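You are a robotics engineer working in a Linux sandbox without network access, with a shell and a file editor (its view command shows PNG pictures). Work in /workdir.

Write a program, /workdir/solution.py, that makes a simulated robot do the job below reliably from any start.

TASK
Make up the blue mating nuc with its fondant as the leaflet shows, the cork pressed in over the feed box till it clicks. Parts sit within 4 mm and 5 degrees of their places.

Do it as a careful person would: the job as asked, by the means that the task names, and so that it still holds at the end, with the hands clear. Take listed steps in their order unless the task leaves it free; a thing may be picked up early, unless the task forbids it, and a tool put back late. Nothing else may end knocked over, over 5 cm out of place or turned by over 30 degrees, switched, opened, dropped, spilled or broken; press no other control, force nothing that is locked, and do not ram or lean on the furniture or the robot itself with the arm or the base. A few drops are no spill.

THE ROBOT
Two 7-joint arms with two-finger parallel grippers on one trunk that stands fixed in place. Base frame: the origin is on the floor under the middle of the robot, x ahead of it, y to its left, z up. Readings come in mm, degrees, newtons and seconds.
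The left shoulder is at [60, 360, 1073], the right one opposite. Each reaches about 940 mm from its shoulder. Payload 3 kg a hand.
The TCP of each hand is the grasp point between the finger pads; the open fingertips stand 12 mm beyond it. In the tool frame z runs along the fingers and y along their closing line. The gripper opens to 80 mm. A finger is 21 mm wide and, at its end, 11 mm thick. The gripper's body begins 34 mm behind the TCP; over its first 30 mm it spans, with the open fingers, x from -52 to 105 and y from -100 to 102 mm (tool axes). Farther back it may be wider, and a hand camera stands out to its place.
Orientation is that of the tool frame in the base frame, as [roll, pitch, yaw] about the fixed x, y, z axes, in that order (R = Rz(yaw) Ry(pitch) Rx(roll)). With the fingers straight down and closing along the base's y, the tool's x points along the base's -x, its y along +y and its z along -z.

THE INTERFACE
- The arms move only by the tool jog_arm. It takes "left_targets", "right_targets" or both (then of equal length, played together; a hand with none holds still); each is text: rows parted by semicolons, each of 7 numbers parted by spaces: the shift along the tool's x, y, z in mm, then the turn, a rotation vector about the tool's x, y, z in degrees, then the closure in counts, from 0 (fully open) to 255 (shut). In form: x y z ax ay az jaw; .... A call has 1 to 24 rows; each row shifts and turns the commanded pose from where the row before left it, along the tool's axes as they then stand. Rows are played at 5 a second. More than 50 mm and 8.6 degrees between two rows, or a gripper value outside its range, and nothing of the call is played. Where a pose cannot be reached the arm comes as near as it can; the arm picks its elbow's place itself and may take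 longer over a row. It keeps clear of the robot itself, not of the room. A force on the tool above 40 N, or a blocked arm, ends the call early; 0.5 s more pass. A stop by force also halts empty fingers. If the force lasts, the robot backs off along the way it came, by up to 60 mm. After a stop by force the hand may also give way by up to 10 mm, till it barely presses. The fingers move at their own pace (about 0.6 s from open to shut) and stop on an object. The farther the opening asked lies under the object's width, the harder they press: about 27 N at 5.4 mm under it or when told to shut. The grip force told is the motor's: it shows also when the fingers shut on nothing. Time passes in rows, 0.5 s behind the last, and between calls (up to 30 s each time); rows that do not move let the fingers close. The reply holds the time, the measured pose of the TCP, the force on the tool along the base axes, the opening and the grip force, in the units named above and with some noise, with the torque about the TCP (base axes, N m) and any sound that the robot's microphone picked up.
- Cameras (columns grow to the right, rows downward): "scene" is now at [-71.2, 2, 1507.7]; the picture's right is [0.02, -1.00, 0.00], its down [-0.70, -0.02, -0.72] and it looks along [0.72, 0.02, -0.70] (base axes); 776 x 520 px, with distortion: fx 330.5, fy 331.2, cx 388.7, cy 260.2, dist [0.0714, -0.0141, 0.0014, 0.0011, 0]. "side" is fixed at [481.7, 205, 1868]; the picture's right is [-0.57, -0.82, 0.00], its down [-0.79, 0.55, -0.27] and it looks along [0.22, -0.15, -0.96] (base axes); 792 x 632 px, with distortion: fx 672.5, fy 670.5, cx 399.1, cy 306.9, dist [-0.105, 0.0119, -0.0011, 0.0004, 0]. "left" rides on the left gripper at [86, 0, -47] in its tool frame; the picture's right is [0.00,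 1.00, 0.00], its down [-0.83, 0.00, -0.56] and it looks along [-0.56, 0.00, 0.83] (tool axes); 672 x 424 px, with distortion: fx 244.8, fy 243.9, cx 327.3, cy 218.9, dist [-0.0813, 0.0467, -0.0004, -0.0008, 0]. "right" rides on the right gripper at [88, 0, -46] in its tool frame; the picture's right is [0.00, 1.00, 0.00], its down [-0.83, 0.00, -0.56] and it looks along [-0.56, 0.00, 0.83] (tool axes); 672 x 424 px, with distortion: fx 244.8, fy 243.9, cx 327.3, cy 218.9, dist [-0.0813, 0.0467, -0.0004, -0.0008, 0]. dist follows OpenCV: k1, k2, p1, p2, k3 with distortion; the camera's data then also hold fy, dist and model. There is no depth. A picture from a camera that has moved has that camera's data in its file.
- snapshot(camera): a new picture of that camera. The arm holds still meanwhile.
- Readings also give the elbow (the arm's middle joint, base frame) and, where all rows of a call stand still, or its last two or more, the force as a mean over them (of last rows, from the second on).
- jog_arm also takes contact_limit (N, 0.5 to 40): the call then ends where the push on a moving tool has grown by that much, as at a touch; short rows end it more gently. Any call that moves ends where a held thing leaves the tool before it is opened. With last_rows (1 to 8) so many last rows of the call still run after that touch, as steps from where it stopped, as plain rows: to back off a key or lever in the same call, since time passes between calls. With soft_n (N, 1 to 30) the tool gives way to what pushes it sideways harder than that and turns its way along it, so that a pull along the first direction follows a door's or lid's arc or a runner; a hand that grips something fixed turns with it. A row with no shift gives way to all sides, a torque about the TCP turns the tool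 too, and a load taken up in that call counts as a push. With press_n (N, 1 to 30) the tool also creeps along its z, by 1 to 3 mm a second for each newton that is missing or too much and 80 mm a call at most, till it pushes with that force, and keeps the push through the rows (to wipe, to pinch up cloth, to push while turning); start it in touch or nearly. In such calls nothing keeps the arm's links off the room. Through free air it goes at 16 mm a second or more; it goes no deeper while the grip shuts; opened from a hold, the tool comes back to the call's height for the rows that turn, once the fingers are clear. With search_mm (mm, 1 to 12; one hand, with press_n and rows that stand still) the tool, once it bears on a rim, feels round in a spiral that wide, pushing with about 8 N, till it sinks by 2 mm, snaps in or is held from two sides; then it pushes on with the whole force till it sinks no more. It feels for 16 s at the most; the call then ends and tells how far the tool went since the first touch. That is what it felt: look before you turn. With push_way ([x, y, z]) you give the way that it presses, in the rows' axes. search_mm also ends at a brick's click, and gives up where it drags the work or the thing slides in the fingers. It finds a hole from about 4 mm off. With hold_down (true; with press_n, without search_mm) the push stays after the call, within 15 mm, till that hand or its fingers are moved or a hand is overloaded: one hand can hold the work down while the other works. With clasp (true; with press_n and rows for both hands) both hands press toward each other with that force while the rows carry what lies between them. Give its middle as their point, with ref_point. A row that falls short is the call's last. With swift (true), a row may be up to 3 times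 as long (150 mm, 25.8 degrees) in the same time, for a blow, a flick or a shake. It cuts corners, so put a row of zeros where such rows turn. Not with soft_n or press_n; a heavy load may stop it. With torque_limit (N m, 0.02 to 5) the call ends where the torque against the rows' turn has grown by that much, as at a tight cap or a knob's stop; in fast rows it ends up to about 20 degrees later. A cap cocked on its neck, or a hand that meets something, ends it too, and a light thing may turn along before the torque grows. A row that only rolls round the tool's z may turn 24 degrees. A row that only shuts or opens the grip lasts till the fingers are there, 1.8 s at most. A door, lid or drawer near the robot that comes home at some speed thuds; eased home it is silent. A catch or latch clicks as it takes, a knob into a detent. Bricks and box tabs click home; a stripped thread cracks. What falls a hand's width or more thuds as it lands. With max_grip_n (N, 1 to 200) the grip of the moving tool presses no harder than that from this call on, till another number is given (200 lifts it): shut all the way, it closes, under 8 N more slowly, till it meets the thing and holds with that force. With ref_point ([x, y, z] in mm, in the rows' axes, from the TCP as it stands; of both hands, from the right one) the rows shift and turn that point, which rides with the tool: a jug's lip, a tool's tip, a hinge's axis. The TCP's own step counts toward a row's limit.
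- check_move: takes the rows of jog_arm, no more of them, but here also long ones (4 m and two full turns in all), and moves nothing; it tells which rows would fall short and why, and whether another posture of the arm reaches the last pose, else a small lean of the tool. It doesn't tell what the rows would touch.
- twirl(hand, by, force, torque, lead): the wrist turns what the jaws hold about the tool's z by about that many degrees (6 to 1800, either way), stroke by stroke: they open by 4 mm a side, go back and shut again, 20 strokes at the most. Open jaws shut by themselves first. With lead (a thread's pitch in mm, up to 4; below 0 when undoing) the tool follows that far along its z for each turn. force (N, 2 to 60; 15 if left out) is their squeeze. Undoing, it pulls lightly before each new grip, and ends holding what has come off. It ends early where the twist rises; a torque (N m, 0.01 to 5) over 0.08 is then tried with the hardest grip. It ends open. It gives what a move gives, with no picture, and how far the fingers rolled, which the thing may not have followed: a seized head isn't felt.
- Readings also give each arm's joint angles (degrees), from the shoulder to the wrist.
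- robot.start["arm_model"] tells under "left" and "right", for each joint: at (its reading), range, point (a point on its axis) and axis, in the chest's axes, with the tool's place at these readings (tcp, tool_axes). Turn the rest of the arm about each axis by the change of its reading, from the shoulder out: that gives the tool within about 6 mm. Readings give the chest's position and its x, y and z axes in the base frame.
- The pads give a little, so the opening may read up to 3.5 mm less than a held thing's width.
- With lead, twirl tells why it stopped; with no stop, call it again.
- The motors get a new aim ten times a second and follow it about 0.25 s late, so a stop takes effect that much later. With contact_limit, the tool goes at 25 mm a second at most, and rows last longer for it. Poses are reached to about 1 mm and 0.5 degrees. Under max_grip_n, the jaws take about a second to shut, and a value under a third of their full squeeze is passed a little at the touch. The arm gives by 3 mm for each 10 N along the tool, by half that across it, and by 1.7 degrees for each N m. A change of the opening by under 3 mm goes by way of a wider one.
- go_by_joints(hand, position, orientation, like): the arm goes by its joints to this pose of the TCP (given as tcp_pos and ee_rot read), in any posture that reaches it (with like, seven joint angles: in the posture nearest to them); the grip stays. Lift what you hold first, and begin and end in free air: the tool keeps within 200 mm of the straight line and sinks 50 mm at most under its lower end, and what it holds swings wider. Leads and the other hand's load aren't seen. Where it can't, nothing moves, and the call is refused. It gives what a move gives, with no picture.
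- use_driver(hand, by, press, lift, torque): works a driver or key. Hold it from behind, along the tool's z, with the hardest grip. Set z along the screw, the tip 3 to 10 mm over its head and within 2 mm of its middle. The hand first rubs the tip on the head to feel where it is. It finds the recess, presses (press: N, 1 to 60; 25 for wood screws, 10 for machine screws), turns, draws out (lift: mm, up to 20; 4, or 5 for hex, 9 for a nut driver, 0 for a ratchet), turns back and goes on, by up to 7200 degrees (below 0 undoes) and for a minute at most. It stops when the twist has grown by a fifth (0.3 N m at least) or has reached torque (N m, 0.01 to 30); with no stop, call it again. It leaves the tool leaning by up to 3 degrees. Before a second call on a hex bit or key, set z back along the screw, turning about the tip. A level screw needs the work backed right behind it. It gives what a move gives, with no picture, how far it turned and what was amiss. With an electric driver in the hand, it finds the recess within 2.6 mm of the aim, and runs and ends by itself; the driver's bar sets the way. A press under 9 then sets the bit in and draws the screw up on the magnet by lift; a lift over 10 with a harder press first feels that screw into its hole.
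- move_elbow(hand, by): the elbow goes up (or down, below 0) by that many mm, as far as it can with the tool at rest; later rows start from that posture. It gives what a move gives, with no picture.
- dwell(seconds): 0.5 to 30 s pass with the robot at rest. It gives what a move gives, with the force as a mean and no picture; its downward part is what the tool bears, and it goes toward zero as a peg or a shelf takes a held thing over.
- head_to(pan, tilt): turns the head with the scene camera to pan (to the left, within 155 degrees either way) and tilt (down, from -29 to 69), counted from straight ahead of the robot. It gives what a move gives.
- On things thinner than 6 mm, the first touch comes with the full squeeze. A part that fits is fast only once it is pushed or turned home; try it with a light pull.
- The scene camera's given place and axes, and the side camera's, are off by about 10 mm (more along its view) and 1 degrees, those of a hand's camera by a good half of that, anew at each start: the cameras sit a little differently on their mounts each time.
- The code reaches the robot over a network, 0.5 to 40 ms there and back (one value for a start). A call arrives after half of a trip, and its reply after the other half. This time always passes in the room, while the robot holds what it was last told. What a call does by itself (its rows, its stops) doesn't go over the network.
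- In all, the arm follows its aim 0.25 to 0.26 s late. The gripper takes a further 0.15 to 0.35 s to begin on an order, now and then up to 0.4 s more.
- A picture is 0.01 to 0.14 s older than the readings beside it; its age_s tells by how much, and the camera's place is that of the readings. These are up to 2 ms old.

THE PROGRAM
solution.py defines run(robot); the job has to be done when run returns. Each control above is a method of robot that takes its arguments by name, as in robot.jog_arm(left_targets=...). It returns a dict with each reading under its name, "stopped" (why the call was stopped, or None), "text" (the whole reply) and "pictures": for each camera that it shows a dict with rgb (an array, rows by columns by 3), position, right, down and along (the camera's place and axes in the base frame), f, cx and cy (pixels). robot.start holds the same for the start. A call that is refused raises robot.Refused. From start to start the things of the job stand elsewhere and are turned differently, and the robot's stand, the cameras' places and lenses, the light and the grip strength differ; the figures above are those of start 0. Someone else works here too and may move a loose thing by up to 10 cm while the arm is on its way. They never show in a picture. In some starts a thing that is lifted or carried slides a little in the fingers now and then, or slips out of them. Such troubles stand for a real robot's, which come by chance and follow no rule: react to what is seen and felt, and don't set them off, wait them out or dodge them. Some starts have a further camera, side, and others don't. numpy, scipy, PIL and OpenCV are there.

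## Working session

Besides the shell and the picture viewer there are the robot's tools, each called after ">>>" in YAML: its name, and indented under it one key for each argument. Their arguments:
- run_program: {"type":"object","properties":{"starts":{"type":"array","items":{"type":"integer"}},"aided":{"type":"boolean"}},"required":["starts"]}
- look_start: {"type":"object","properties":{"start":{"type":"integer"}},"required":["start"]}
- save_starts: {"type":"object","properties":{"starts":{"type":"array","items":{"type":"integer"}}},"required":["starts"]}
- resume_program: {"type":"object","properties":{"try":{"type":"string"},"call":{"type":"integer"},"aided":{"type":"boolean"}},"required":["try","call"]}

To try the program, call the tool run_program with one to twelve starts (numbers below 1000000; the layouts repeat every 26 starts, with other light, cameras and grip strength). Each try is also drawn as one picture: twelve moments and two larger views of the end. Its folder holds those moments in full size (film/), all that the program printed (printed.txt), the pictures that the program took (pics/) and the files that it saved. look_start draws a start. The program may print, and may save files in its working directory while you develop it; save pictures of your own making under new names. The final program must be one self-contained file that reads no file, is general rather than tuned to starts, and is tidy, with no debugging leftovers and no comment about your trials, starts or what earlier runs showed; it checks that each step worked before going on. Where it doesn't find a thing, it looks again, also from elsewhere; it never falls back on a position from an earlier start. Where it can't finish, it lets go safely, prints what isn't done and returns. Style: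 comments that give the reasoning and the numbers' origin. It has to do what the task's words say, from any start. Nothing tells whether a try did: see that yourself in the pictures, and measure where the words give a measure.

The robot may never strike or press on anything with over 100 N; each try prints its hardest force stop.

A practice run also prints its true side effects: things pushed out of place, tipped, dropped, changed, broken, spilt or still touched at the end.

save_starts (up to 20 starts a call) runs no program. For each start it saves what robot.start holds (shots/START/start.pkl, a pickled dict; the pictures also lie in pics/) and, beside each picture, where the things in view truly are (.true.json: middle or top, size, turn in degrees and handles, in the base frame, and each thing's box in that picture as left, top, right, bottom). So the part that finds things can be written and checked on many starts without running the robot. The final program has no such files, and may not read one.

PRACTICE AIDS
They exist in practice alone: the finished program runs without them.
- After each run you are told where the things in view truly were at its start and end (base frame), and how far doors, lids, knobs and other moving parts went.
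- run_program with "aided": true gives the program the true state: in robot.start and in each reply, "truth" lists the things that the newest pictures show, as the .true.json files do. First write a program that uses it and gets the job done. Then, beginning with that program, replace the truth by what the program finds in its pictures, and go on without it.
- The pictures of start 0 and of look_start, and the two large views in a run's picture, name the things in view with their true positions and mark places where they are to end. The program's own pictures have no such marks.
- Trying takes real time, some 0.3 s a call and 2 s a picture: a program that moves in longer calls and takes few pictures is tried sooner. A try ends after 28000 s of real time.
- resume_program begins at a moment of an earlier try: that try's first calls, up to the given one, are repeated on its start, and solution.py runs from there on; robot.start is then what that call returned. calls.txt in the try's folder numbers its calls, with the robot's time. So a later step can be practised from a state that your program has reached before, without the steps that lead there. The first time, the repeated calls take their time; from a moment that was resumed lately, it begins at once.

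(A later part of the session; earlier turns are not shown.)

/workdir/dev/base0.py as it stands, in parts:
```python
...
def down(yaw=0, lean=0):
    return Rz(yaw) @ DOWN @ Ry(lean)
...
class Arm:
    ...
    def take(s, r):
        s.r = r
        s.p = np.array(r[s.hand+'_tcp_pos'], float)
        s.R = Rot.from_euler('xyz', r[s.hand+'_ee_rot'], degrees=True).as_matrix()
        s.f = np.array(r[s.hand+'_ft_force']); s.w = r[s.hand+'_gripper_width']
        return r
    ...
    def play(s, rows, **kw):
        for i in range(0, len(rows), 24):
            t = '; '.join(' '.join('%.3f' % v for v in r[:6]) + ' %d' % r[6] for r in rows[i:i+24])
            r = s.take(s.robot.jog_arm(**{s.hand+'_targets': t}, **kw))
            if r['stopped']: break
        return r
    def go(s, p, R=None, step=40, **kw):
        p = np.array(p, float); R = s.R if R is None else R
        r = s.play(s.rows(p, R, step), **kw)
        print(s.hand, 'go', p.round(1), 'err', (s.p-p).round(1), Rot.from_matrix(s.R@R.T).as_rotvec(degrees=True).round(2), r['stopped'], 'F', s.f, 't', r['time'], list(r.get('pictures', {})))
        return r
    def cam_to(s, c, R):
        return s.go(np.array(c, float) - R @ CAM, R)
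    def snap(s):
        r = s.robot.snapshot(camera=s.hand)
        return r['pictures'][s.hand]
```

>>> run_program:
  starts: [0]
  aided: true

```text
start 0: the program ran to its end; ended at 49 s after 44 calls; force stops 0; side effects: none; picture: runs/004_start0/film.png
truly, at the start (base frame, mm): mating nuc middle [648.0, 25.0, 800.0], turned -92.0 degrees; comb frame middle [653.0, 388.0, 811.0], turned -87.0 degrees; comb frame middle [655.0, 343.0, 811.0], turned -87.0 degrees; comb frame middle [657.0, 298.0, 811.0], turned -87.0 degrees; comb frame middle [660.0, 253.0, 811.0], turned -87.0 degrees; entrance gate middle [815.0, 87.0, 801.0], turned -80.0 degrees; queen excluder middle [825.0, 33.0, 799.0], turned -80.0 degrees; vent screen middle [834.0, -22.0, 780.0], turned -80.0 degrees; feed box middle [609.0, -191.0, 790.0], turned -92.0 degrees; fondant block middle [618.0, -368.0, 783.0], turned -164.0 degrees; fondant block middle [645.0, -286.0, 783.0], turned -120.0 degrees; inner cover middle [868.0, -251.0, 750.0], turned 96.0 degrees; nuc roof middle [858.0, 320.0, 769.0], turned 87.0 degrees; cork middle [703.0, -150.0, 750.0], turned -82.0 degrees; frame stand middle [656.0, 320.0, 796.0], turned -87.0 degrees
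truly, at the end (base frame, mm): mating nuc middle [648.0, 25.0, 800.0], turned -92.0 degrees; comb frame middle [653.0, 388.0, 811.0], turned -87.0 degrees; comb frame middle [655.0, 343.0, 811.0], turned -87.0 degrees; comb frame middle [657.0, 298.0, 811.0], turned -87.0 degrees; comb frame middle [660.0, 253.0, 811.0], turned -87.0 degrees; entrance gate middle [815.0, 87.0, 801.0], turned -80.0 degrees; queen excluder middle [825.0, 33.0, 799.0], turned -80.0 degrees; vent screen middle [834.0, -22.0, 780.0], turned -80.0 degrees; feed box middle [609.0, -191.0, 790.0], turned -92.0 degrees; fondant block middle [618.0, -368.0, 783.0], turned -164.0 degrees; fondant block middle [645.0, -286.0, 783.0], turned -120.0 degrees; inner cover middle [868.0, -251.0, 750.0], turned 96.0 degrees; nuc roof middle [858.0, 320.0, 769.0], turned 87.0 degrees; cork middle [703.0, -150.0, 750.0], turned -82.0 degrees; slotted block middle [825.0, 31.0, 753.0], turned -80.0 degrees; frame stand middle [656.0, 320.0, 796.0], turned -87.0 degrees
2.0, 'tilt': 0, 'foot_top_z': [740.0, 840.0]}, {'name': 'fondant block', 'centre': [618.0, -368.0, 783.0], 'size': [52.0, 42.0, 86.0], 'yaw': -164.0, 'tilt': 0, 'foot_top_z': [740.0, 826.0]}, {'name': 'fondant block', 'centre': [645.0, -286.0, 783.0], 'size': [52.0, 42.0, 86.0], 'yaw': -120.0, 'tilt': 0, 'foot_top_z': [740.0, 826.0]}, {'name': 'inner cover', 'centre': [868.0, -251.0, 750.0], 'size': [246.0, 142.0, 21.0], 'yaw': 96.0, 'tilt': 0, 'foot_top_z': [740.0, 761.0]}, {'name': 'nuc roof', 'centre': [858.0, 320.0, 769.0], 'size': [262.0, 158.0, 58.0], 'yaw': 87.0, 'tilt': 0, 'foot_top_z': [740.0, 798.0]}, {'name': 'cork', 'centre': [703.0, -150.0, 750.0], 'size': [34.0, 34.0, 20.0], 'yaw': -82.0, 'tilt': 0, 'foot_top_z': [740.0, 760.0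]}, {'name': 'frame stand', 'centre': [656.0, 320.0, 796.0], 'size': [180.0, 132.0, 112.0], 'yaw': -87.0, 'tilt': 0, 'foot_top_z': [740.0, 852.0]}], 'pictures': {}}
left go [ 700.  200. 1100.] err [ 1.6 -2.3  1.9] [ 0.   0.1 -0.1] None F [ 0.6 -0.7  0.8] t 9.4 []
left go [ 800.  200. 1100.] err [ 0.2  0.  -1. ] [0. 0. 0.] None F [ 0.9 -0.4  0. ] t 10.9 []
left go [953.5 166.9 988.6] err [-0.2  0.9 -0.5] [ 0.13 -0.12 -0.06] None F [0.3 0.5 0.6] t 12.8 []
left go [957.1 167.8 954.6] err [ 0.8  1.  -0.7] [ 0.17 -0.02  0.05] None F [-0.5 -0.2 -0.7] t 14.9 []
left go [943.5  56.9 988.6] err [-0.6 17.3 -6.7] [-0.33 -1.37  0.16] None F [ 0.5 -0.8 -0.8] t 17.2 []
left go [937.1  57.8 954.6] err [1.1 1.4 1.5] [-0.04  0.11  0.02] None F [ 1.7 -0.5 -0.2] t 19.2 []
dict_keys(['stopped', 'text', 'taken', 'truth', 'pictures'])
left go [ 700.  200. 1100.] err [-5.1 -2.2  2. ] [ 0.  -0.3 -0. ] None F [-1.  -0.5 -0.8] t 22.7 []
left go [ 500.  450. 1100.] err [ 3.1 -0.8 -3.9] [-0.  -0.2 -0.2] None F [ 0.1  0.4 -0.4] t 24.8 []
right go [ 650.    0. 1150.] err [-2.1  2.1 -1.7] [-0.1 -0.   0. ] None F [-0.1  0.2 -0.2] t 27.9 []
right go [ 685.8   25.  1006.5] err [-2.1 -2.7 22.5] [ 0.09 -3.2  -0.03] None F [ 0.1 -0.1 -0.5] t 29.4 []
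right go [677.6 100.  959.1] err [-0.9 -2.8 -2.1] [-0.1   0.1  -0.18] None F [ 0.3  0.3 -0.2] t 31.8 []
right go [677.6 -50.  959.1] err [-0.   1.4  0.9] [0.3  0.   0.05] None F [-0.3 -0.5  0.5] t 34.2 []
right go [ 617.6 -190.   929.1] err [ 3.9 -0.1  3.4] [ 0.1  -0.   -0.02] None F [-0.4  0.   0.4] t 37.4 []
right go [665.1  60.7 953.5] err [-1.5 -1.2 -4.7] [-0.28  0.15  0.2 ] None F [0.6 0.1 0.5] t 41.9 []
right go [665.1 -35.7 953.5] err [-2.9  0.2  0.7] [ 0.23 -0.16 -0.1 ] None F [ 0.2 -0.2 -0.3] t 47.7 []
```

```bash
cd /workdir; ls runs/004_start0 runs/004_start0/pics; head -c 1200 runs/004_start0/printed.txt; echo; head -20 runs/004_start0/calls.txt | cut -c1-200
```

```text
runs/004_start0:
calls.txt
film
film.png
pics
printed.txt
solution.py

runs/004_start0/pics:
000_left.json
000_left.png
000_right.json
000_right.png
000_scene.json
000_scene.png
000_side.json
000_side.png
015_left.json
015_left.png
019_left.json
019_left.png
022_left.json
022_left.png
025_left.json
025_left.png
026_scene.json
026_scene.png
033_right.json
033_right.png
036_right.json
036_right.png
040_right.json
040_right.png
043_right.json
043_right.png
047_right.json
047_right.png
051_right.json
051_right.png
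right go [ 450. -450. 1120.] err [-1.5 -1.5  1.3] [ 0.2 -0.   0. ] None F [ 0.4 -0.5 -0.8] t 2.2 []
[ 448.7 -451.  1121.2] [-180.0, 0.0, -180.0]
[ 448.7 -451.  1121.3] [-180.0, 0.0, -180.0]
[ 448.7 -451.  1121.3] [-180.0, 0.0, -180.0]
[ 448.7 -451.  1121.3] [-180.0, 0.0, -180.0]
[ 448.7 -451.  1121.3] [-180.0, 0.0, -180.0]
[ 448.7 -451.  1121.3] [-180.0, 0.0, -180.0]
{'stopped': None, 'text': 'left hand would fall short: row 1 (row 1: the arm is stretched; short by 135.0 mm and 0.0 degrees; no clear posture reaches the last pose from here)', 'left hand would fall short': 'row 1 (row 1: the arm is stretched; short by 135.0 mm and 0.0 degrees; no clear posture reaches the last pose from here)', 'truth': [{'name': 'mating nuc', 'centre': [648.0, 25.0, 800.0], 'size': [270.0, 142.0, 120.0], 'yaw': -92.0, 'tilt': 0, 'foot_top_z': [740.0, 860.0]}, {'name': 'comb frame', 'centre': [653.0, 388.0, 811.0], 'size': [20.0, 126.0, 94.0], 'yaw': -87.0, 'tilt': 0, 'foot_top_z': [764.0, 858.0]}, {'name': 'comb frame', 'centre': [655.0, 343.0, 811.0], 'size': [20.0, 126.0, 94.0], 'yaw': -87.0, 'tilt': 0, 'foot_top_z': [764.0, 858.0]}, {'name': 'comb frame', 'centre': [657.0, 298.0, 811.0], 'size': 
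1 2.2 s jog_arm
2 3.2 s dwell
3 4.2 s dwell
4 5.3 s dwell
5 6.0 s jog_arm
6 6.7 s jog_arm
7 7.4 s jog_arm
8 7.5 s check_move
9 9.4 s jog_arm
10 10.9 s jog_arm
11 12.8 s jog_arm
12 13.8 s dwell
13 13.9 s snapshot
14 14.9 s jog_arm
15 16.0 s dwell
16 16.0 s snapshot
17 17.2 s jog_arm
18 18.2 s dwell
19 18.2 s snapshot
20 19.2 s jog_arm
```

```bash
cd /workdir; python3 - <<'E'
import cv2,numpy as np
P='runs/004_start0/pics/'
for n in ['015','019','022','025']:
    im=cv2.imread(P+n+'_left.png')[::-1,::-1]
    cv2.imwrite(f'tmp/l{n}.png',cv2.resize(im,None,fx=2.4,fy=2.4,interpolation=cv2.INTER_CUBIC))
E
```

```text
(no output)
```

View /workdir/tmp/l015.png

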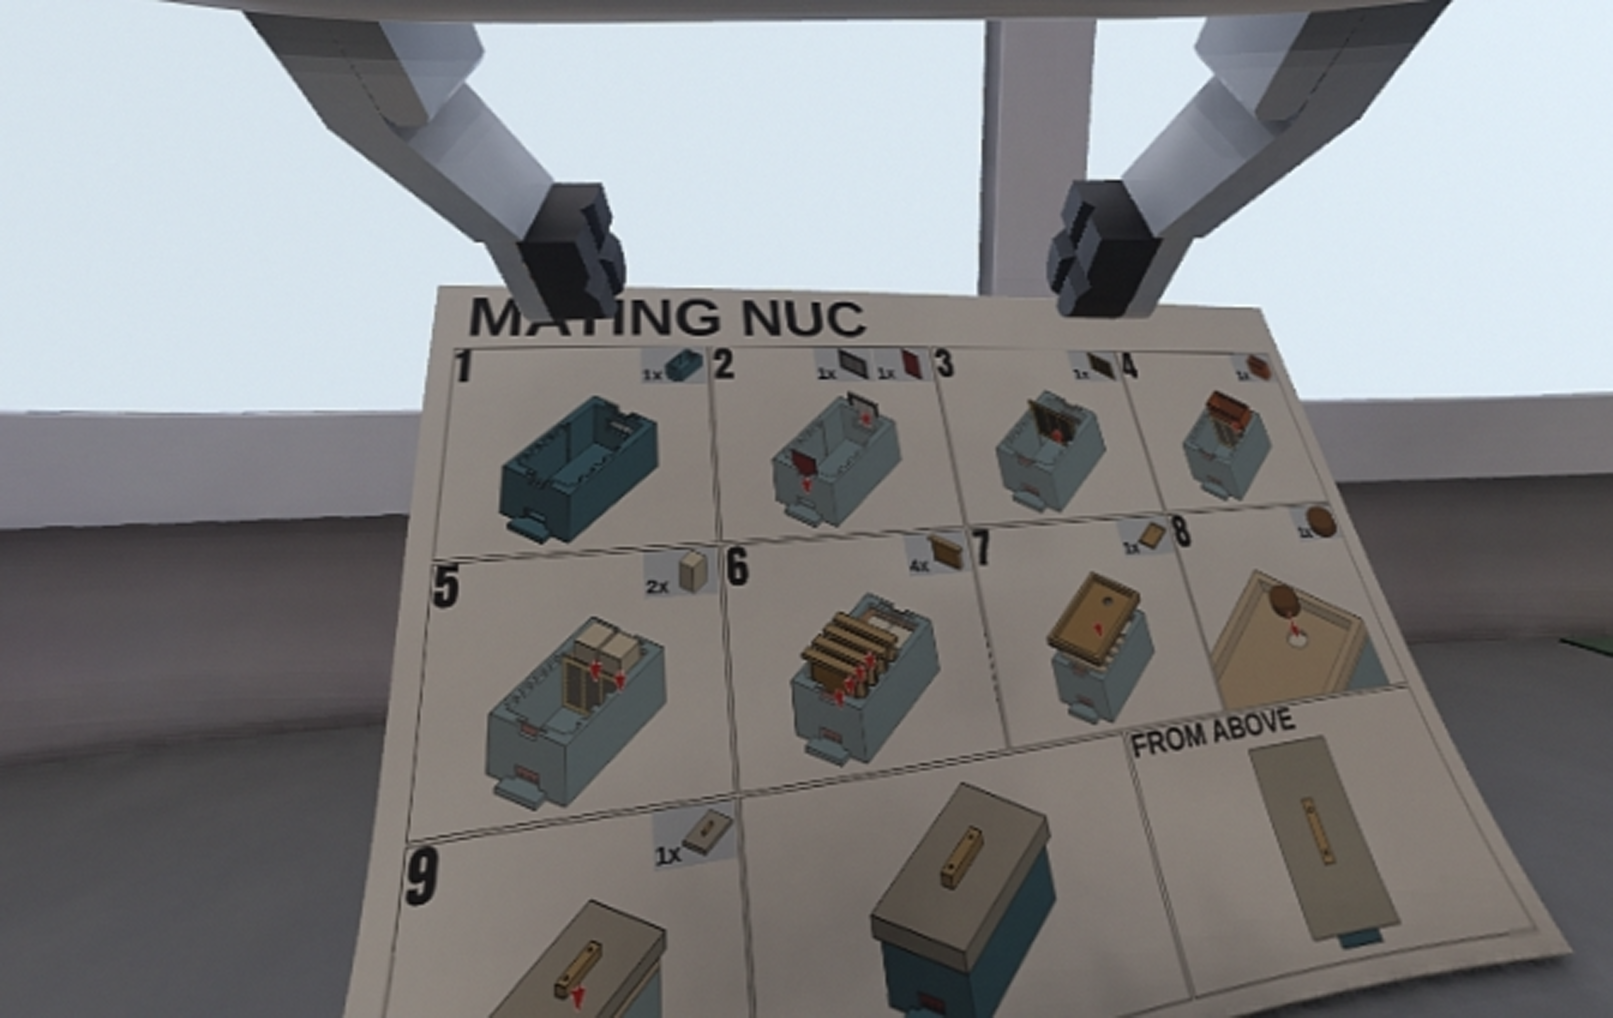

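View /workdir/tmp/l022.png

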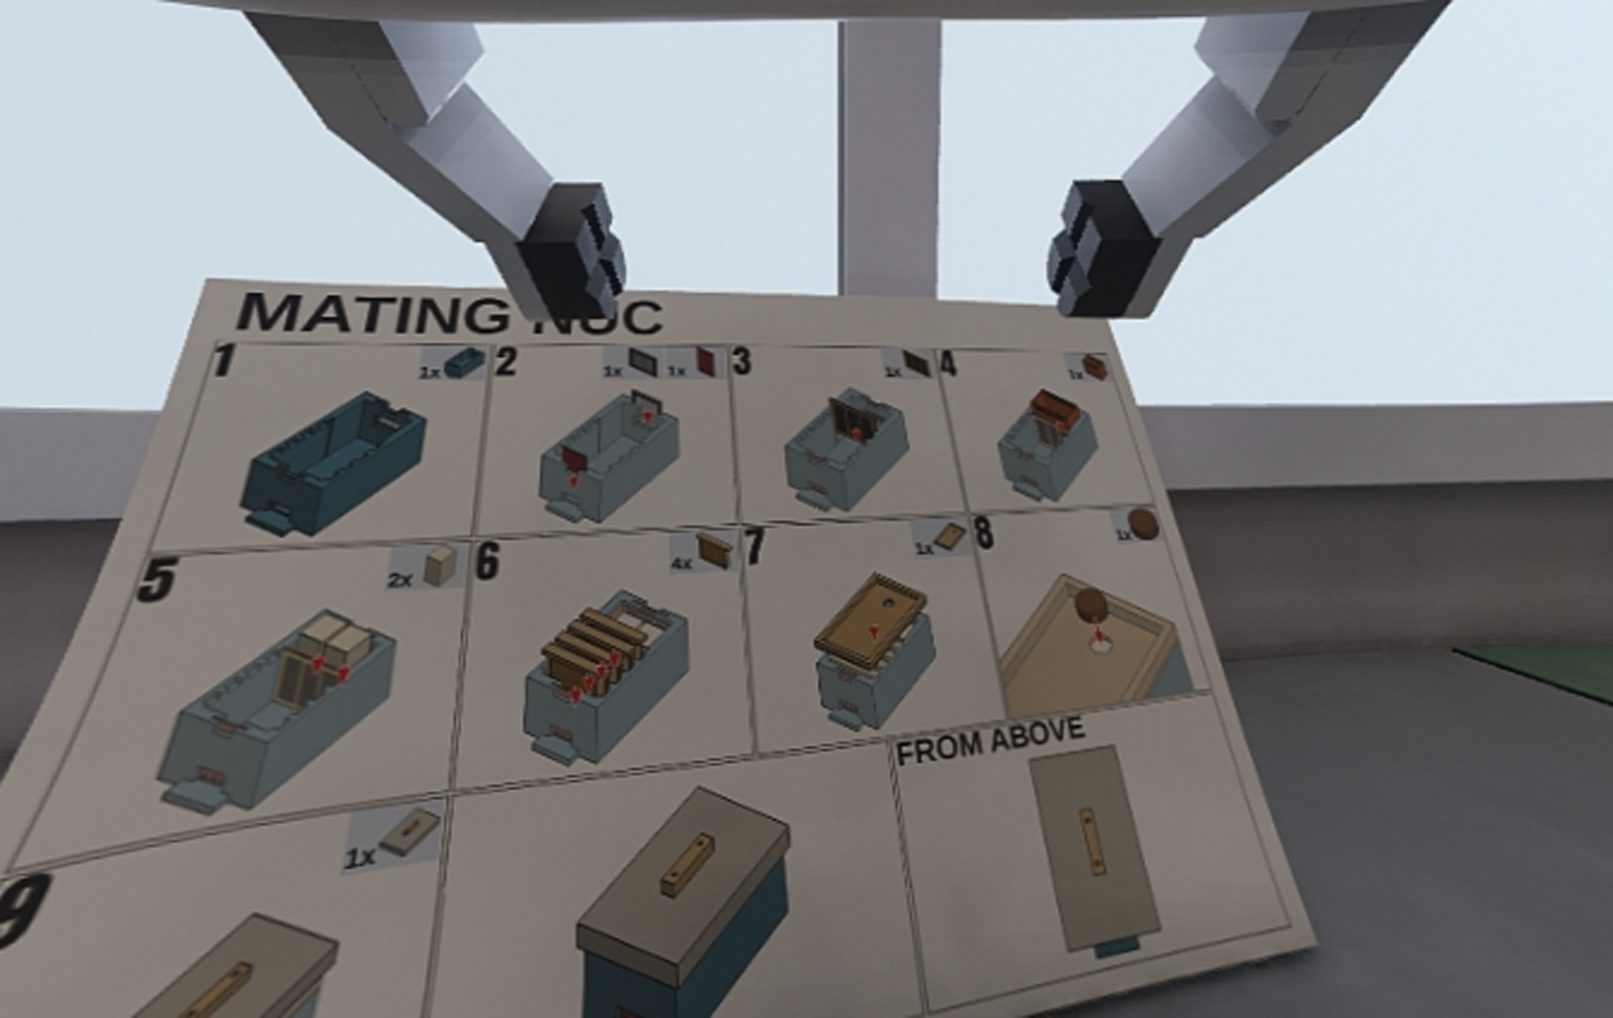

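```bash
cd /workdir; python3 - <<'E'
import cv2,numpy as np
P='runs/004_start0/pics/'
for n in ['033','036','040','043','047','051']:
    im=cv2.imread(P+n+'_right.png')
    cv2.imwrite(f'tmp/r{n}.png',cv2.resize(im,None,fx=2,fy=2,interpolation=cv2.INTER_CUBIC))
E
```

```text
(no output)
```

View /workdir/tmp/r036.png

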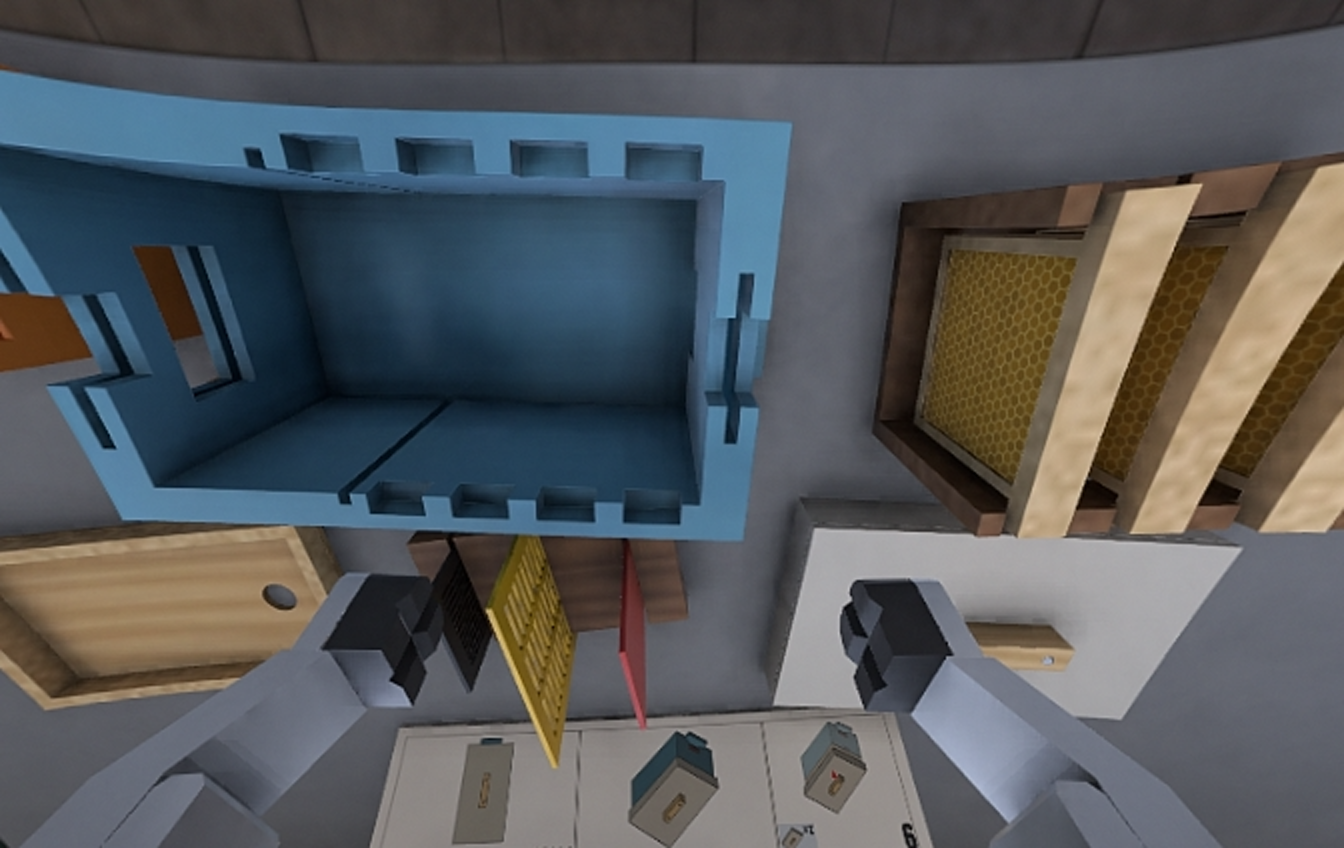

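View /workdir/tmp/r040.png

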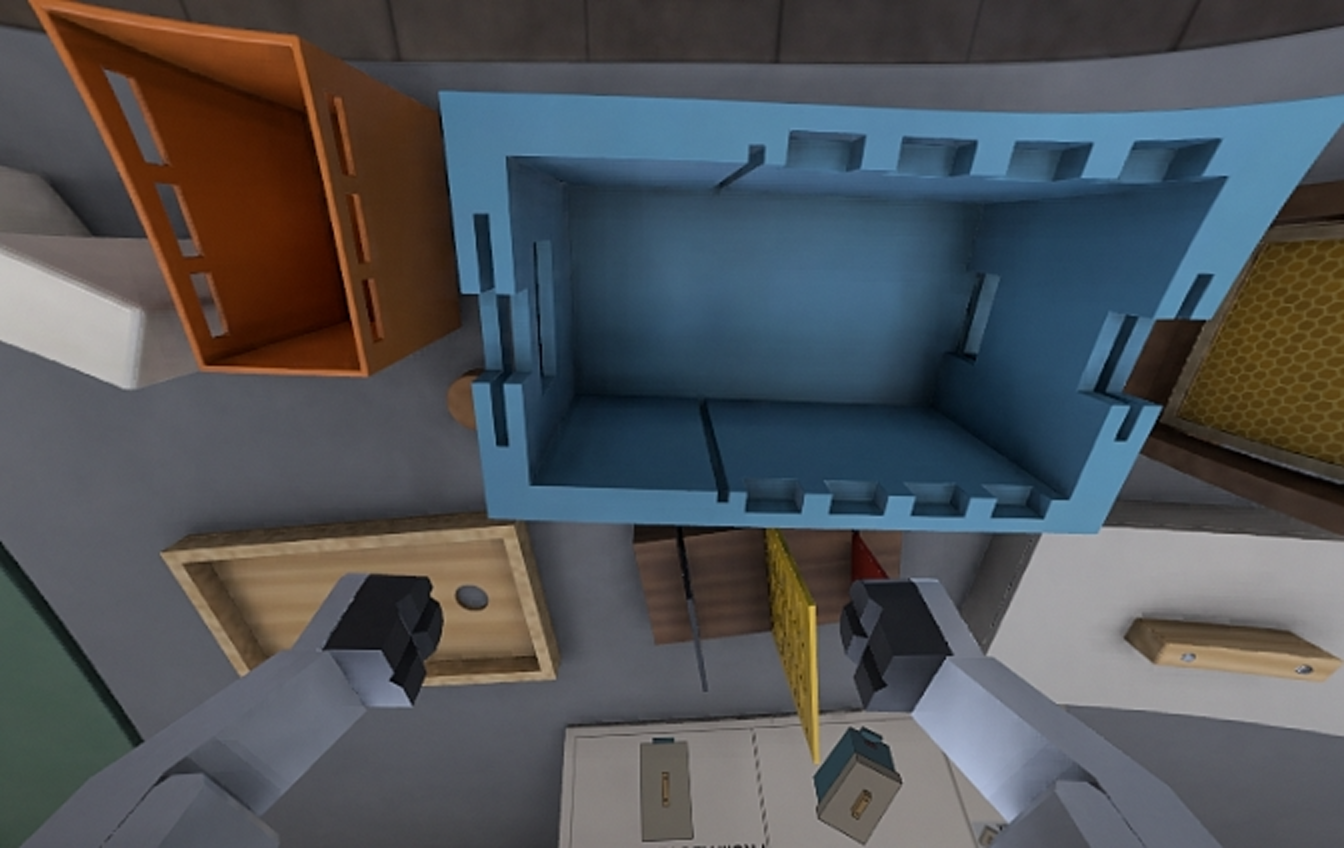

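View /workdir/tmp/r047.png

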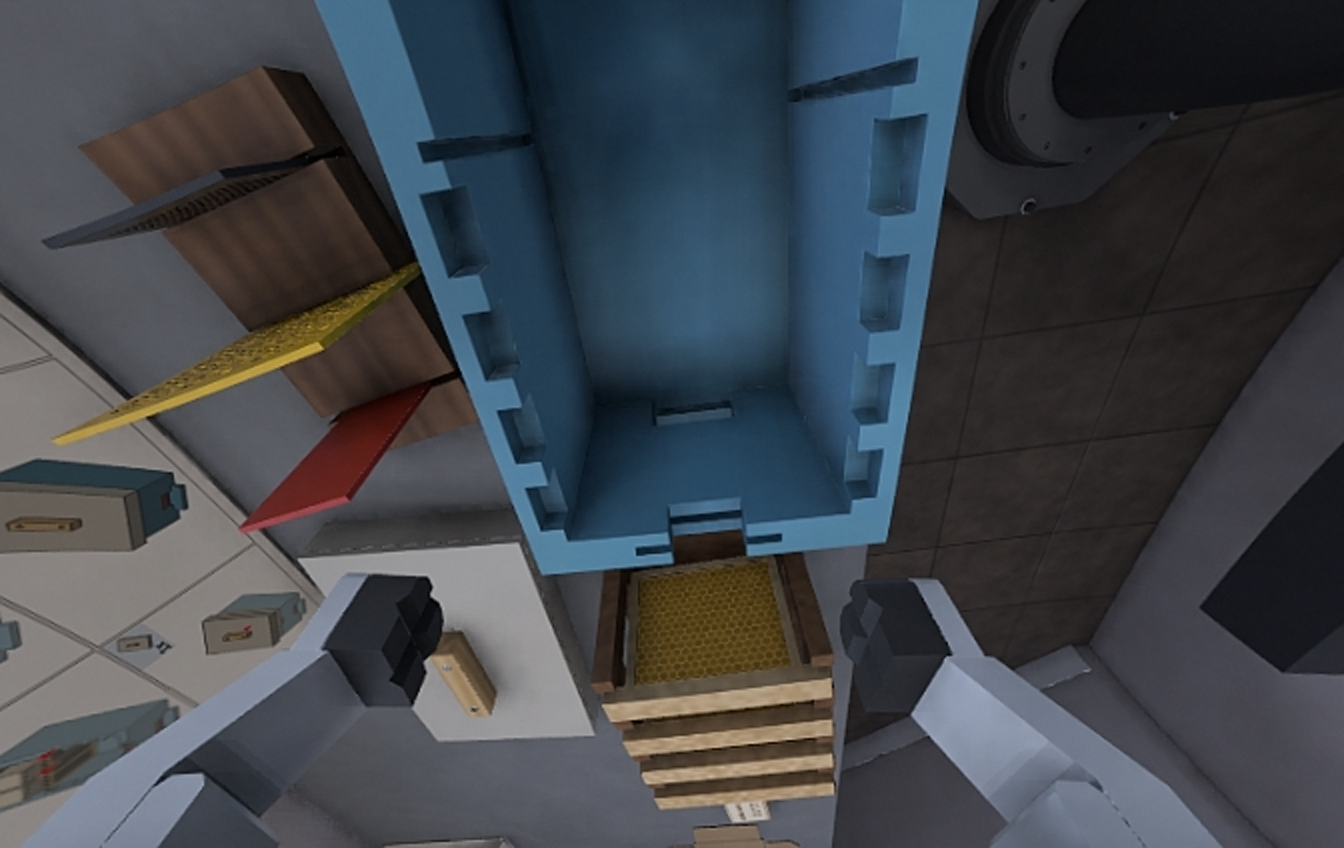

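View /workdir/tmp/r051.png

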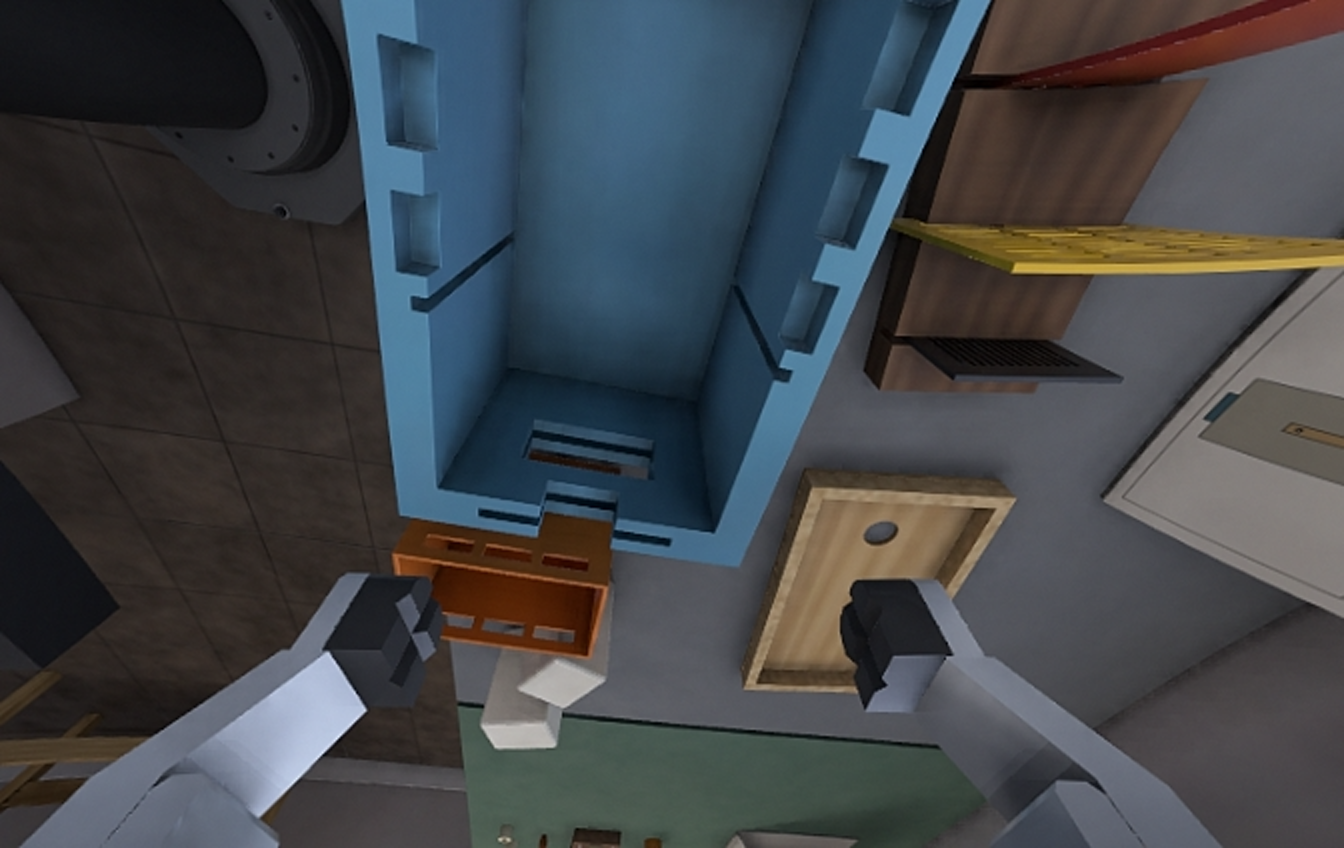

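```bash
cd /workdir; cat dev/base0.py > solution.py; cat >> solution.py <<'E'
def run(robot):
    A = Arm(robot, 'right'); L = Arm(robot, 'left')
    A.go([650, -100, 980], down(180, 0))
    def rel(d, n=1, z=0, **kw):
        p0 = A.p.copy(); R0 = A.R.copy(); t0 = A.r['time']
        d = np.array(d, float)
        A.play([list(A.R.T @ d / n) + [0, 0, 0, A.jaw]] * n + [[0]*6+[A.jaw]]*z, **kw)
        print('cmd', d, n, z, 'got', (A.p - p0).round(1), Rot.from_matrix(A.R@R0.T).as_rotvec(degrees=True).round(2), 'dt %.2f' % (A.r['time'] - t0), A.f)
    rel([0, 0, 0])
    for k in range(3):
        for s in (0.3, 0.3, 0.3, 0.3, -0.3, -0.3, -0.3, -0.3, 1, 1, -1, -1):
            d = [0, 0, 0]; d[k] = s; rel(d)
    for n in (1, 5, 20):
        rel([0, 0, -40], n); rel([0,0,0]); rel([0, 0, 40], n); rel([0,0,0])
    rel([0, 0, -40], 2, contact_limit=3); rel([0, 0, 40], 2, contact_limit=3)
    rel([0, 100, 0], 3); rel([0, -100, 0], 3); rel([0, 100, 0], 20); rel([0, -100, 0], 20)
    L.take(A.r)
    A.jaw = 200
    A.go([600, -60, 1050], down(180, 0))
    for c, R in [([600, 200, 1090], down(-90, -56)), ([600, 160, 1050], down(-90, -56))]:
        L.cam_to(c, R); L.take(robot.dwell(seconds=0.5)); L.snap()
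    A.take(L.r)
    L.cam_to([600, 230, 1084], down(-90, -56))
    A.take(L.r)
    A.go([600, -60, 1050], down(90, 0)); A.take(robot.dwell(seconds=0.5)); L.snap(); A.snap()
    print(A.p, A.R, A.w)
E
```

```text
(no output)
```

>>> run_program:
  starts: [0]

```text
start 0: the program ran to its end; ended at 78 s after 68 calls; force stops 0; side effects: none; picture: runs/005_start0/film.png
truly, at the start (base frame, mm): mating nuc middle [648.0, 25.0, 800.0], turned -92.0 degrees; comb frame middle [653.0, 388.0, 811.0], turned -87.0 degrees; comb frame middle [655.0, 343.0, 811.0], turned -87.0 degrees; comb frame middle [657.0, 298.0, 811.0], turned -87.0 degrees; comb frame middle [660.0, 253.0, 811.0], turned -87.0 degrees; entrance gate middle [815.0, 87.0, 801.0], turned -80.0 degrees; queen excluder middle [825.0, 33.0, 799.0], turned -80.0 degrees; vent screen middle [834.0, -22.0, 780.0], turned -80.0 degrees; feed box middle [609.0, -191.0, 790.0], turned -92.0 degrees; fondant block middle [618.0, -368.0, 783.0], turned -164.0 degrees; fondant block middle [645.0, -286.0, 783.0], turned -120.0 degrees; inner cover middle [868.0, -251.0, 750.0], turned 96.0 degrees; nuc roof middle [858.0, 320.0, 769.0], turned 87.0 degrees; cork middle [703.0, -150.0, 750.0], turned -82.0 degrees; frame stand middle [656.0, 320.0, 796.0], turned -87.0 degrees
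truly, at the end (base frame, mm): mating nuc middle [648.0, 25.0, 800.0], turned -92.0 degrees; comb frame middle [653.0, 388.0, 811.0], turned -87.0 degrees; comb frame middle [655.0, 343.0, 811.0], turned -87.0 degrees; comb frame middle [657.0, 298.0, 811.0], turned -87.0 degrees; comb frame middle [660.0, 253.0, 811.0], turned -87.0 degrees; entrance gate middle [815.0, 87.0, 801.0], turned -80.0 degrees; queen excluder middle [825.0, 33.0, 799.0], turned -80.0 degrees; vent screen middle [834.0, -22.0, 780.0], turned -80.0 degrees; feed box middle [609.0, -191.0, 790.0], turned -92.0 degrees; fondant block middle [618.0, -368.0, 783.0], turned -164.0 degrees; fondant block middle [645.0, -286.0, 783.0], turned -120.0 degrees; inner cover middle [868.0, -251.0, 750.0], turned 96.0 degrees; nuc roof middle [858.0, 320.0, 769.0], turned 87.0 degrees; cork middle [703.0, -150.0, 750.0], turned -82.0 degrees; slotted block middle [825.0, 31.0, 753.0], turned -80.0 degrees; frame stand middle [656.0, 320.0, 796.0], turned -87.0 degrees
1 -1.3] [0. 0. 0.] dt 0.70 [-0.1 -0.6 -0.3]
cmd [0. 0. 1.] 1 0 got [ 0.1 -1.1  2. ] [0. 0. 0.] dt 0.80 [ 0.6 -0.3 -0.1]
cmd [0. 0. 1.] 1 0 got [-0.5  1.1  0. ] [0. 0. 0.] dt 0.70 [-0.8  0.2  0.4]
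cmd [ 0.  0. -1.] 1 0 got [ 0.2 -0.1 -0.9] [0. 0. 0.] dt 0.70 [ 0.4  0.6 -0.3]
cmd [ 0.  0. -1.] 1 0 got [ 0.2  0.1 -1.1] [0. 0. 0.] dt 0.70 [0.2 0.1 0.4]
cmd [  0.   0. -40.] 1 0 got [ -0.5  -1.7 -40.9] [-0.1  0.1  0. ] dt 0.90 [ 0.2 -0.7 -1.5]
cmd [0. 0. 0.] 1 0 got [-0.2  0.   0.5] [ 0.1 -0.1 -0. ] dt 0.70 [-0.2  0.3 -0.5]
cmd [ 0.  0. 40.] 1 0 got [ 1.6 -0.5 40.7] [0. 0. 0.] dt 0.80 [-0.8 -0.4 -0.7]
cmd [0. 0. 0.] 1 0 got [-0.3  0.4 -0.1] [0. 0. 0.] dt 0.70 [-0.1  0.1 -1.2]
cmd [  0.   0. -40.] 5 0 got [ -1.4   2.3 -40.3] [0. 0. 0.] dt 1.50 [ 0.   0.4 -0.2]
cmd [0. 0. 0.] 1 0 got [ 0.1 -0.1  0. ] [0. 0. 0.] dt 0.70 [-0.8  0.2  1. ]
cmd [ 0.  0. 40.] 5 0 got [ 0.2 -1.4 39.1] [0. 0. 0.] dt 1.60 [-0.6  0.  -0.9]
cmd [0. 0. 0.] 1 0 got [ 0.4  0.3 -0.2] [0. 0. 0.] dt 0.70 [0.1 0.4 0.1]
cmd [  0.   0. -40.] 20 0 got [ -0.3   0.7 -39. ] [ 0.   0.1 -0. ] dt 4.50 [ 0.9 -0.1  0.7]
cmd [0. 0. 0.] 1 0 got [0.  0.1 0.2] [-0.  -0.1  0. ] dt 0.70 [ 0.5 -0.1  0.9]
cmd [ 0.  0. 40.] 20 0 got [-0.8 -0.2 41. ] [0. 0. 0.] dt 4.60 [ 0.8 -0.7  0.1]
cmd [0. 0. 0.] 1 0 got [ 0.   0.  -0.1] [0. 0. 0.] dt 0.70 [-0.2 -0.6 -0.2]
cmd [  0.   0. -40.] 2 0 got [  1.4  -0.8 -40.9] [0. 0. 0.] dt 2.10 [ 0.3 -0.5  0.4]
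cmd [ 0.  0. 40.] 2 0 got [-0.8 -0.5 41.1] [0. 0. 0.] dt 2.10 [-0.1  0.4  0.1]
cmd [  0. 100.   0.] 3 0 got [ -1.3 100.4  -0.5] [-0.2  0.1 -0.1] dt 1.20 [ 0.3  0.2 -1.3]
cmd [   0. -100.    0.] 3 0 got [  0.4 -98.   -1.8] [ 0.3 -0.1  0.2] dt 1.10 [-0.3  0.1  0.7]
cmd [  0. 100.   0.] 20 0 got [ 1.6 97.9  1.6] [-0.1 -0.  -0.1] dt 4.50 [0.3 0.  0.9]
cmd [   0. -100.    0.] 20 0 got [ -0.2 -99.6  -0.5] [0. 0. 0.] dt 4.50 [-0.5 -0.9 -0.4]
right go [ 600.  -60. 1050.] err [ 0.2 -2.5  1.3] [-0.  0.  0.] None F [ 0.4 -1.1 -0.2] t 67.2 []
left go [ 600.   112.8 1136.1] err [-0.4 -1.5 -1.4] [-0.2  -0.44 -0.24] None F [-0.2  0.4  0.3] t 70.4 []
left go [ 600.    72.8 1096.1] err [2.1 1.3 0.4] [ 0.2   0.22 -0.03] None F [-0.6  0.7  1.3] t 72.4 []
left go [ 600.   142.8 1130.1] err [-3.1  0.2 -0.4] [0.2  0.23 0.17] None F [-0.3 -0.6  0.7] t 74.3 []
right go [ 600.  -60. 1050.] err [ 0.7  2.7 -2. ] [ 0.2  0.1 -0.1] None F [-0.3 -0.2 -0.3] t 77.3 []
[ 600.7  -57.3 1048. ] [[ 0.00174532 -0.99999694 -0.00175142]
 [-0.99999238 -0.00175142  0.00348759]
 [-0.00349065  0.00174532 -0.99999238]] 17.6
```

```bash
cd /workdir; ls runs; cat runs/005_start0/printed.txt | head -60; ls runs/005_start0/pics
```

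```text
003_start0
004_start0
005_start0
right go [ 650. -100.  980.] err [-0.3  0.5  1.7] [-0.2  0.1  0.3] None F [ 0.2 -0.8 -0.9] t 5.2 []
cmd [0. 0. 0.] 1 0 got [0. 0. 0.] [ 0.1 -0.1 -0.3] dt 0.70 [0.1 0.9 0. ]
cmd [0.3 0.  0. ] 1 0 got [ 1.  -0.3 -1.3] [0. 0. 0.] dt 0.80 [-0.1 -1.3  0. ]
cmd [0.3 0.  0. ] 1 0 got [0.1 0.1 0. ] [0. 0. 0.] dt 0.70 [-0.5  0.  -0.6]
cmd [0.3 0.  0. ] 1 0 got [0. 0. 0.] [0. 0. 0.] dt 0.70 [ 0.   0.2 -0.1]
cmd [0.3 0.  0. ] 1 0 got [ 0.2 -1.   0.1] [0. 0. 0.] dt 0.70 [-0.1 -0.5  0.7]
cmd [-0.3  0.   0. ] 1 0 got [-0.1  0.1  0.1] [0. 0. 0.] dt 0.80 [-0.6 -0.3 -0.3]
cmd [-0.3  0.   0. ] 1 0 got [ 0.   0.  -0.1] [0. 0. 0.] dt 0.70 [ 0.4  0.3 -0.7]
cmd [-0.3  0.   0. ] 1 0 got [-1.2  1.1 -0.9] [0. 0. 0.] dt 0.70 [ 0.5 -0.4 -0.3]
cmd [-0.3  0.   0. ] 1 0 got [ 0.  -0.1  0.1] [0. 0. 0.] dt 0.80 [ 0.5 -0.4  0. ]
cmd [1. 0. 0.] 1 0 got [ 0.   0.  -0.1] [0. 0. 0.] dt 0.70 [-0.1  0.4  0.5]
cmd [1. 0. 0.] 1 0 got [ 1.6 -1.1  0.4] [0. 0. 0.] dt 0.70 [0.2 0.4 0.5]
cmd [-1.  0.  0.] 1 0 got [-0.9  0.   0.1] [0. 0. 0.] dt 0.70 [0.  0.1 0.7]
cmd [-1.  0.  0.] 1 0 got [-1.1  0.1  0.1] [0. 0. 0.] dt 0.80 [-0.1 -0.1  0.1]
cmd [0.  0.3 0. ] 1 0 got [0. 0. 0.] [0. 0. 0.] dt 0.70 [-0.6 -1.3 -0.4]
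cmd [0.  0.3 0. ] 1 0 got [0.2 1.5 1. ] [0. 0. 0.] dt 0.70 [ 1.5 -0.5  0.2]
cmd [0.  0.3 0. ] 1 0 got [ 0.9  0.1 -0.9] [0. 0. 0.] dt 0.70 [-0.2  0.2  0.3]
cmd [0.  0.3 0. ] 1 0 got [0.1 0.  0.1] [0. 0. 0.] dt 0.80 [ 0.5 -0.3  0.1]
cmd [ 0.  -0.3  0. ] 1 0 got [-0.1  0.   0. ] [0. 0. 0.] dt 0.70 [ 0.1 -1.1  0.3]
cmd [ 0.  -0.3  0. ] 1 0 got [-1.1  0.1 -0.1] [0. 0. 0.] dt 0.70 [-0.3  0.7 -0.6]
cmd [ 0.  -0.3  0. ] 1 0 got [ 0.3 -1.1 -1. ] [0. 0. 0.] dt 0.70 [ 0.2  1.7 -0.5]
cmd [ 0.  -0.3  0. ] 1 0 got [-0.2  0.   1.2] [0. 0. 0.] dt 0.70 [-0.2  0.1  0. ]
cmd [0. 1. 0.] 1 0 got [-0.1  1.   0. ] [0. 0. 0.] dt 0.80 [-0.3  0.7  0.2]
cmd [0. 1. 0.] 1 0 got [ 1.   1.1 -1.1] [0. 0. 0.] dt 0.70 [0.8 0.  0.3]
cmd [ 0. -1.  0.] 1 0 got [ 0.1 -1.1  1.1] [0. 0. 0.] dt 0.70 [ 0.5 -0.9  0.3]
cmd [ 0. -1.  0.] 1 0 got [-1.  -0.7  0. ] [0. 0. 0.] dt 0.70 [-0.1  0.3 -0.2]
cmd [0.  0.  0.3] 1 0 got [-0.1  0.   0. ] [0. 0. 0.] dt 0.80 [-1.   0.4 -0.4]
cmd [0.  0.  0.3] 1 0 got [0. 0. 0.] [0. 0. 0.] dt 0.70 [-0.4  0.1  0. ]
cmd [0.  0.  0.3] 1 0 got [1.  0.  1.1] [0. 0. 0.] dt 0.70 [ 0.5 -0.7  0.1]
cmd [0.  0.  0.3] 1 0 got [0. 0. 0.] [0. 0. 0.] dt 0.70 [-0.2  0.   0.4]
cmd [ 0.   0.  -0.3] 1 0 got [0.  0.1 0.1] [0. 0. 0.] dt 0.80 [-0.5  0.2  0.6]
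cmd [ 0.   0.  -0.3] 1 0 got [0. 0. 0.] [0. 0. 0.] dt 0.70 [0.7 0.4 0.1]
cmd [ 0.   0.  -0.3] 1 0 got [0. 0. 0.] [0. 0. 0.] dt 0.70 [-0.6  0.9  0.1]
cmd [ 0.   0.  -0.3] 1 0 got [ 0.2 -0.1 -1.3] [0. 0. 0.] dt 0.70 [-0.1 -0.6 -0.3]
cmd [0. 0. 1.] 1 0 got [ 0.1 -1.1  2. ] [0. 0. 0.] dt 0.80 [ 0.6 -0.3 -0.1]
cmd [0. 0. 1.] 1 0 got [-0.5  1.1  0. ] [0. 0. 0.] dt 0.70 [-0.8  0.2  0.4]
cmd [ 0.  0. -1.] 1 0 got [ 0.2 -0.1 -0.9] [0. 0. 0.] dt 0.70 [ 0.4  0.6 -0.3]
cmd [ 0.  0. -1.] 1 0 got [ 0.2  0.1 -1.1] [0. 0. 0.] dt 0.70 [0.2 0.1 0.4]
cmd [  0.   0. -40.] 1 0 got [ -0.5  -1.7 -40.9] [-0.1  0.1  0. ] dt 0.90 [ 0.2 -0.7 -1.5]
cmd [0. 0. 0.] 1 0 got [-0.2  0.   0.5] [ 0.1 -0.1 -0. ] dt 0.70 [-0.2  0.3 -0.5]
cmd [ 0.  0. 40.] 1 0 got [ 1.6 -0.5 40.7] [0. 0. 0.] dt 0.80 [-0.8 -0.4 -0.7]
cmd [0. 0. 0.] 1 0 got [-0.3  0.4 -0.1] [0. 0. 0.] dt 0.70 [-0.1  0.1 -1.2]
cmd [  0.   0. -40.] 5 0 got [ -1.4   2.3 -40.3] [0. 0. 0.] dt 1.50 [ 0.   0.4 -0.2]
cmd [0. 0. 0.] 1 0 got [ 0.1 -0.1  0. ] [0. 0. 0.] dt 0.70 [-0.8  0.2  1. ]
cmd [ 0.  0. 40.] 5 0 got [ 0.2 -1.4 39.1] [0. 0. 0.] dt 1.60 [-0.6  0.  -0.9]
cmd [0. 0. 0.] 1 0 got [ 0.4  0.3 -0.2] [0. 0. 0.] dt 0.70 [0.1 0.4 0.1]
cmd [  0.   0. -40.] 20 0 got [ -0.3   0.7 -39. ] [ 0.   0.1 -0. ] dt 4.50 [ 0.9 -0.1  0.7]
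cmd [0. 0. 0.] 1 0 got [0.  0.1 0.2] [-0.  -0.1  0. ] dt 0.70 [ 0.5 -0.1  0.9]
cmd [ 0.  0. 40.] 20 0 got [-0.8 -0.2 41. ] [0. 0. 0.] dt 4.60 [ 0.8 -0.7  0.1]
cmd [0. 0. 0.] 1 0 got [ 0.   0.  -0.1] [0. 0. 0.] dt 0.70 [-0.2 -0.6 -0.2]
cmd [  0.   0. -40.] 2 0 got [  1.4  -0.8 -40.9] [0. 0. 0.] dt 2.10 [ 0.3 -0.5  0.4]
cmd [ 0.  0. 40.] 2 0 got [-0.8 -0.5 41.1] [0. 0. 0.] dt 2.10 [-0.1  0.4  0.1]
cmd [  0. 100.   0.] 3 0 got [ -1.3 100.4  -0.5] [-0.2  0.1 -0.1] dt 1.20 [ 0.3  0.2 -1.3]
cmd [   0. -100.    0.] 3 0 got [  0.4 -98.   -1.8] [ 0.3 -0.1  0.2] dt 1.10 [-0.3  0.1  0.7]
cmd [  0. 100.   0.] 20 0 got [ 1.6 97.9  1.6] [-0.1 -0.  -0.1] dt 4.50 [0.3 0.  0.9]
cmd [   0. -100.    0.] 20 0 got [ -0.2 -99.6  -0.5] [0. 0. 0.] dt 4.50 [-0.5 -0.9 -0.4]
right go [ 600.  -60. 1050.] err [ 0.2 -2.5  1.3] [-0.  0.  0.] None F [ 0.4 -1.1 -0.2] t 67.2 []
left go [ 600.   112.8 1136.1] err [-0.4 -1.5 -1.4] [-0.2  -0.44 -0.24] None F [-0.2  0.4  0.3] t 70.4 []
left go [ 600.    72.8 1096.1] err [2.1 1.3 0.4] [ 0.2   0.22 -0.03] None F [-0.6  0.7  1.3] t 72.4 []
left go [ 600.   142.8 1130.1] err [-3.1  0.2 -0.4] [0.2  0.23 0.17] None F [-0.3 -0.6  0.7] t 74.3 []
000_left.json
000_left.png
000_right.json
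000_right.png
000_scene.json
000_scene.png
000_side.json
000_side.png
072_left.json
072_left.png
076_left.json
076_left.png
081_left.json
081_left.png
082_right.json
082_right.png
```

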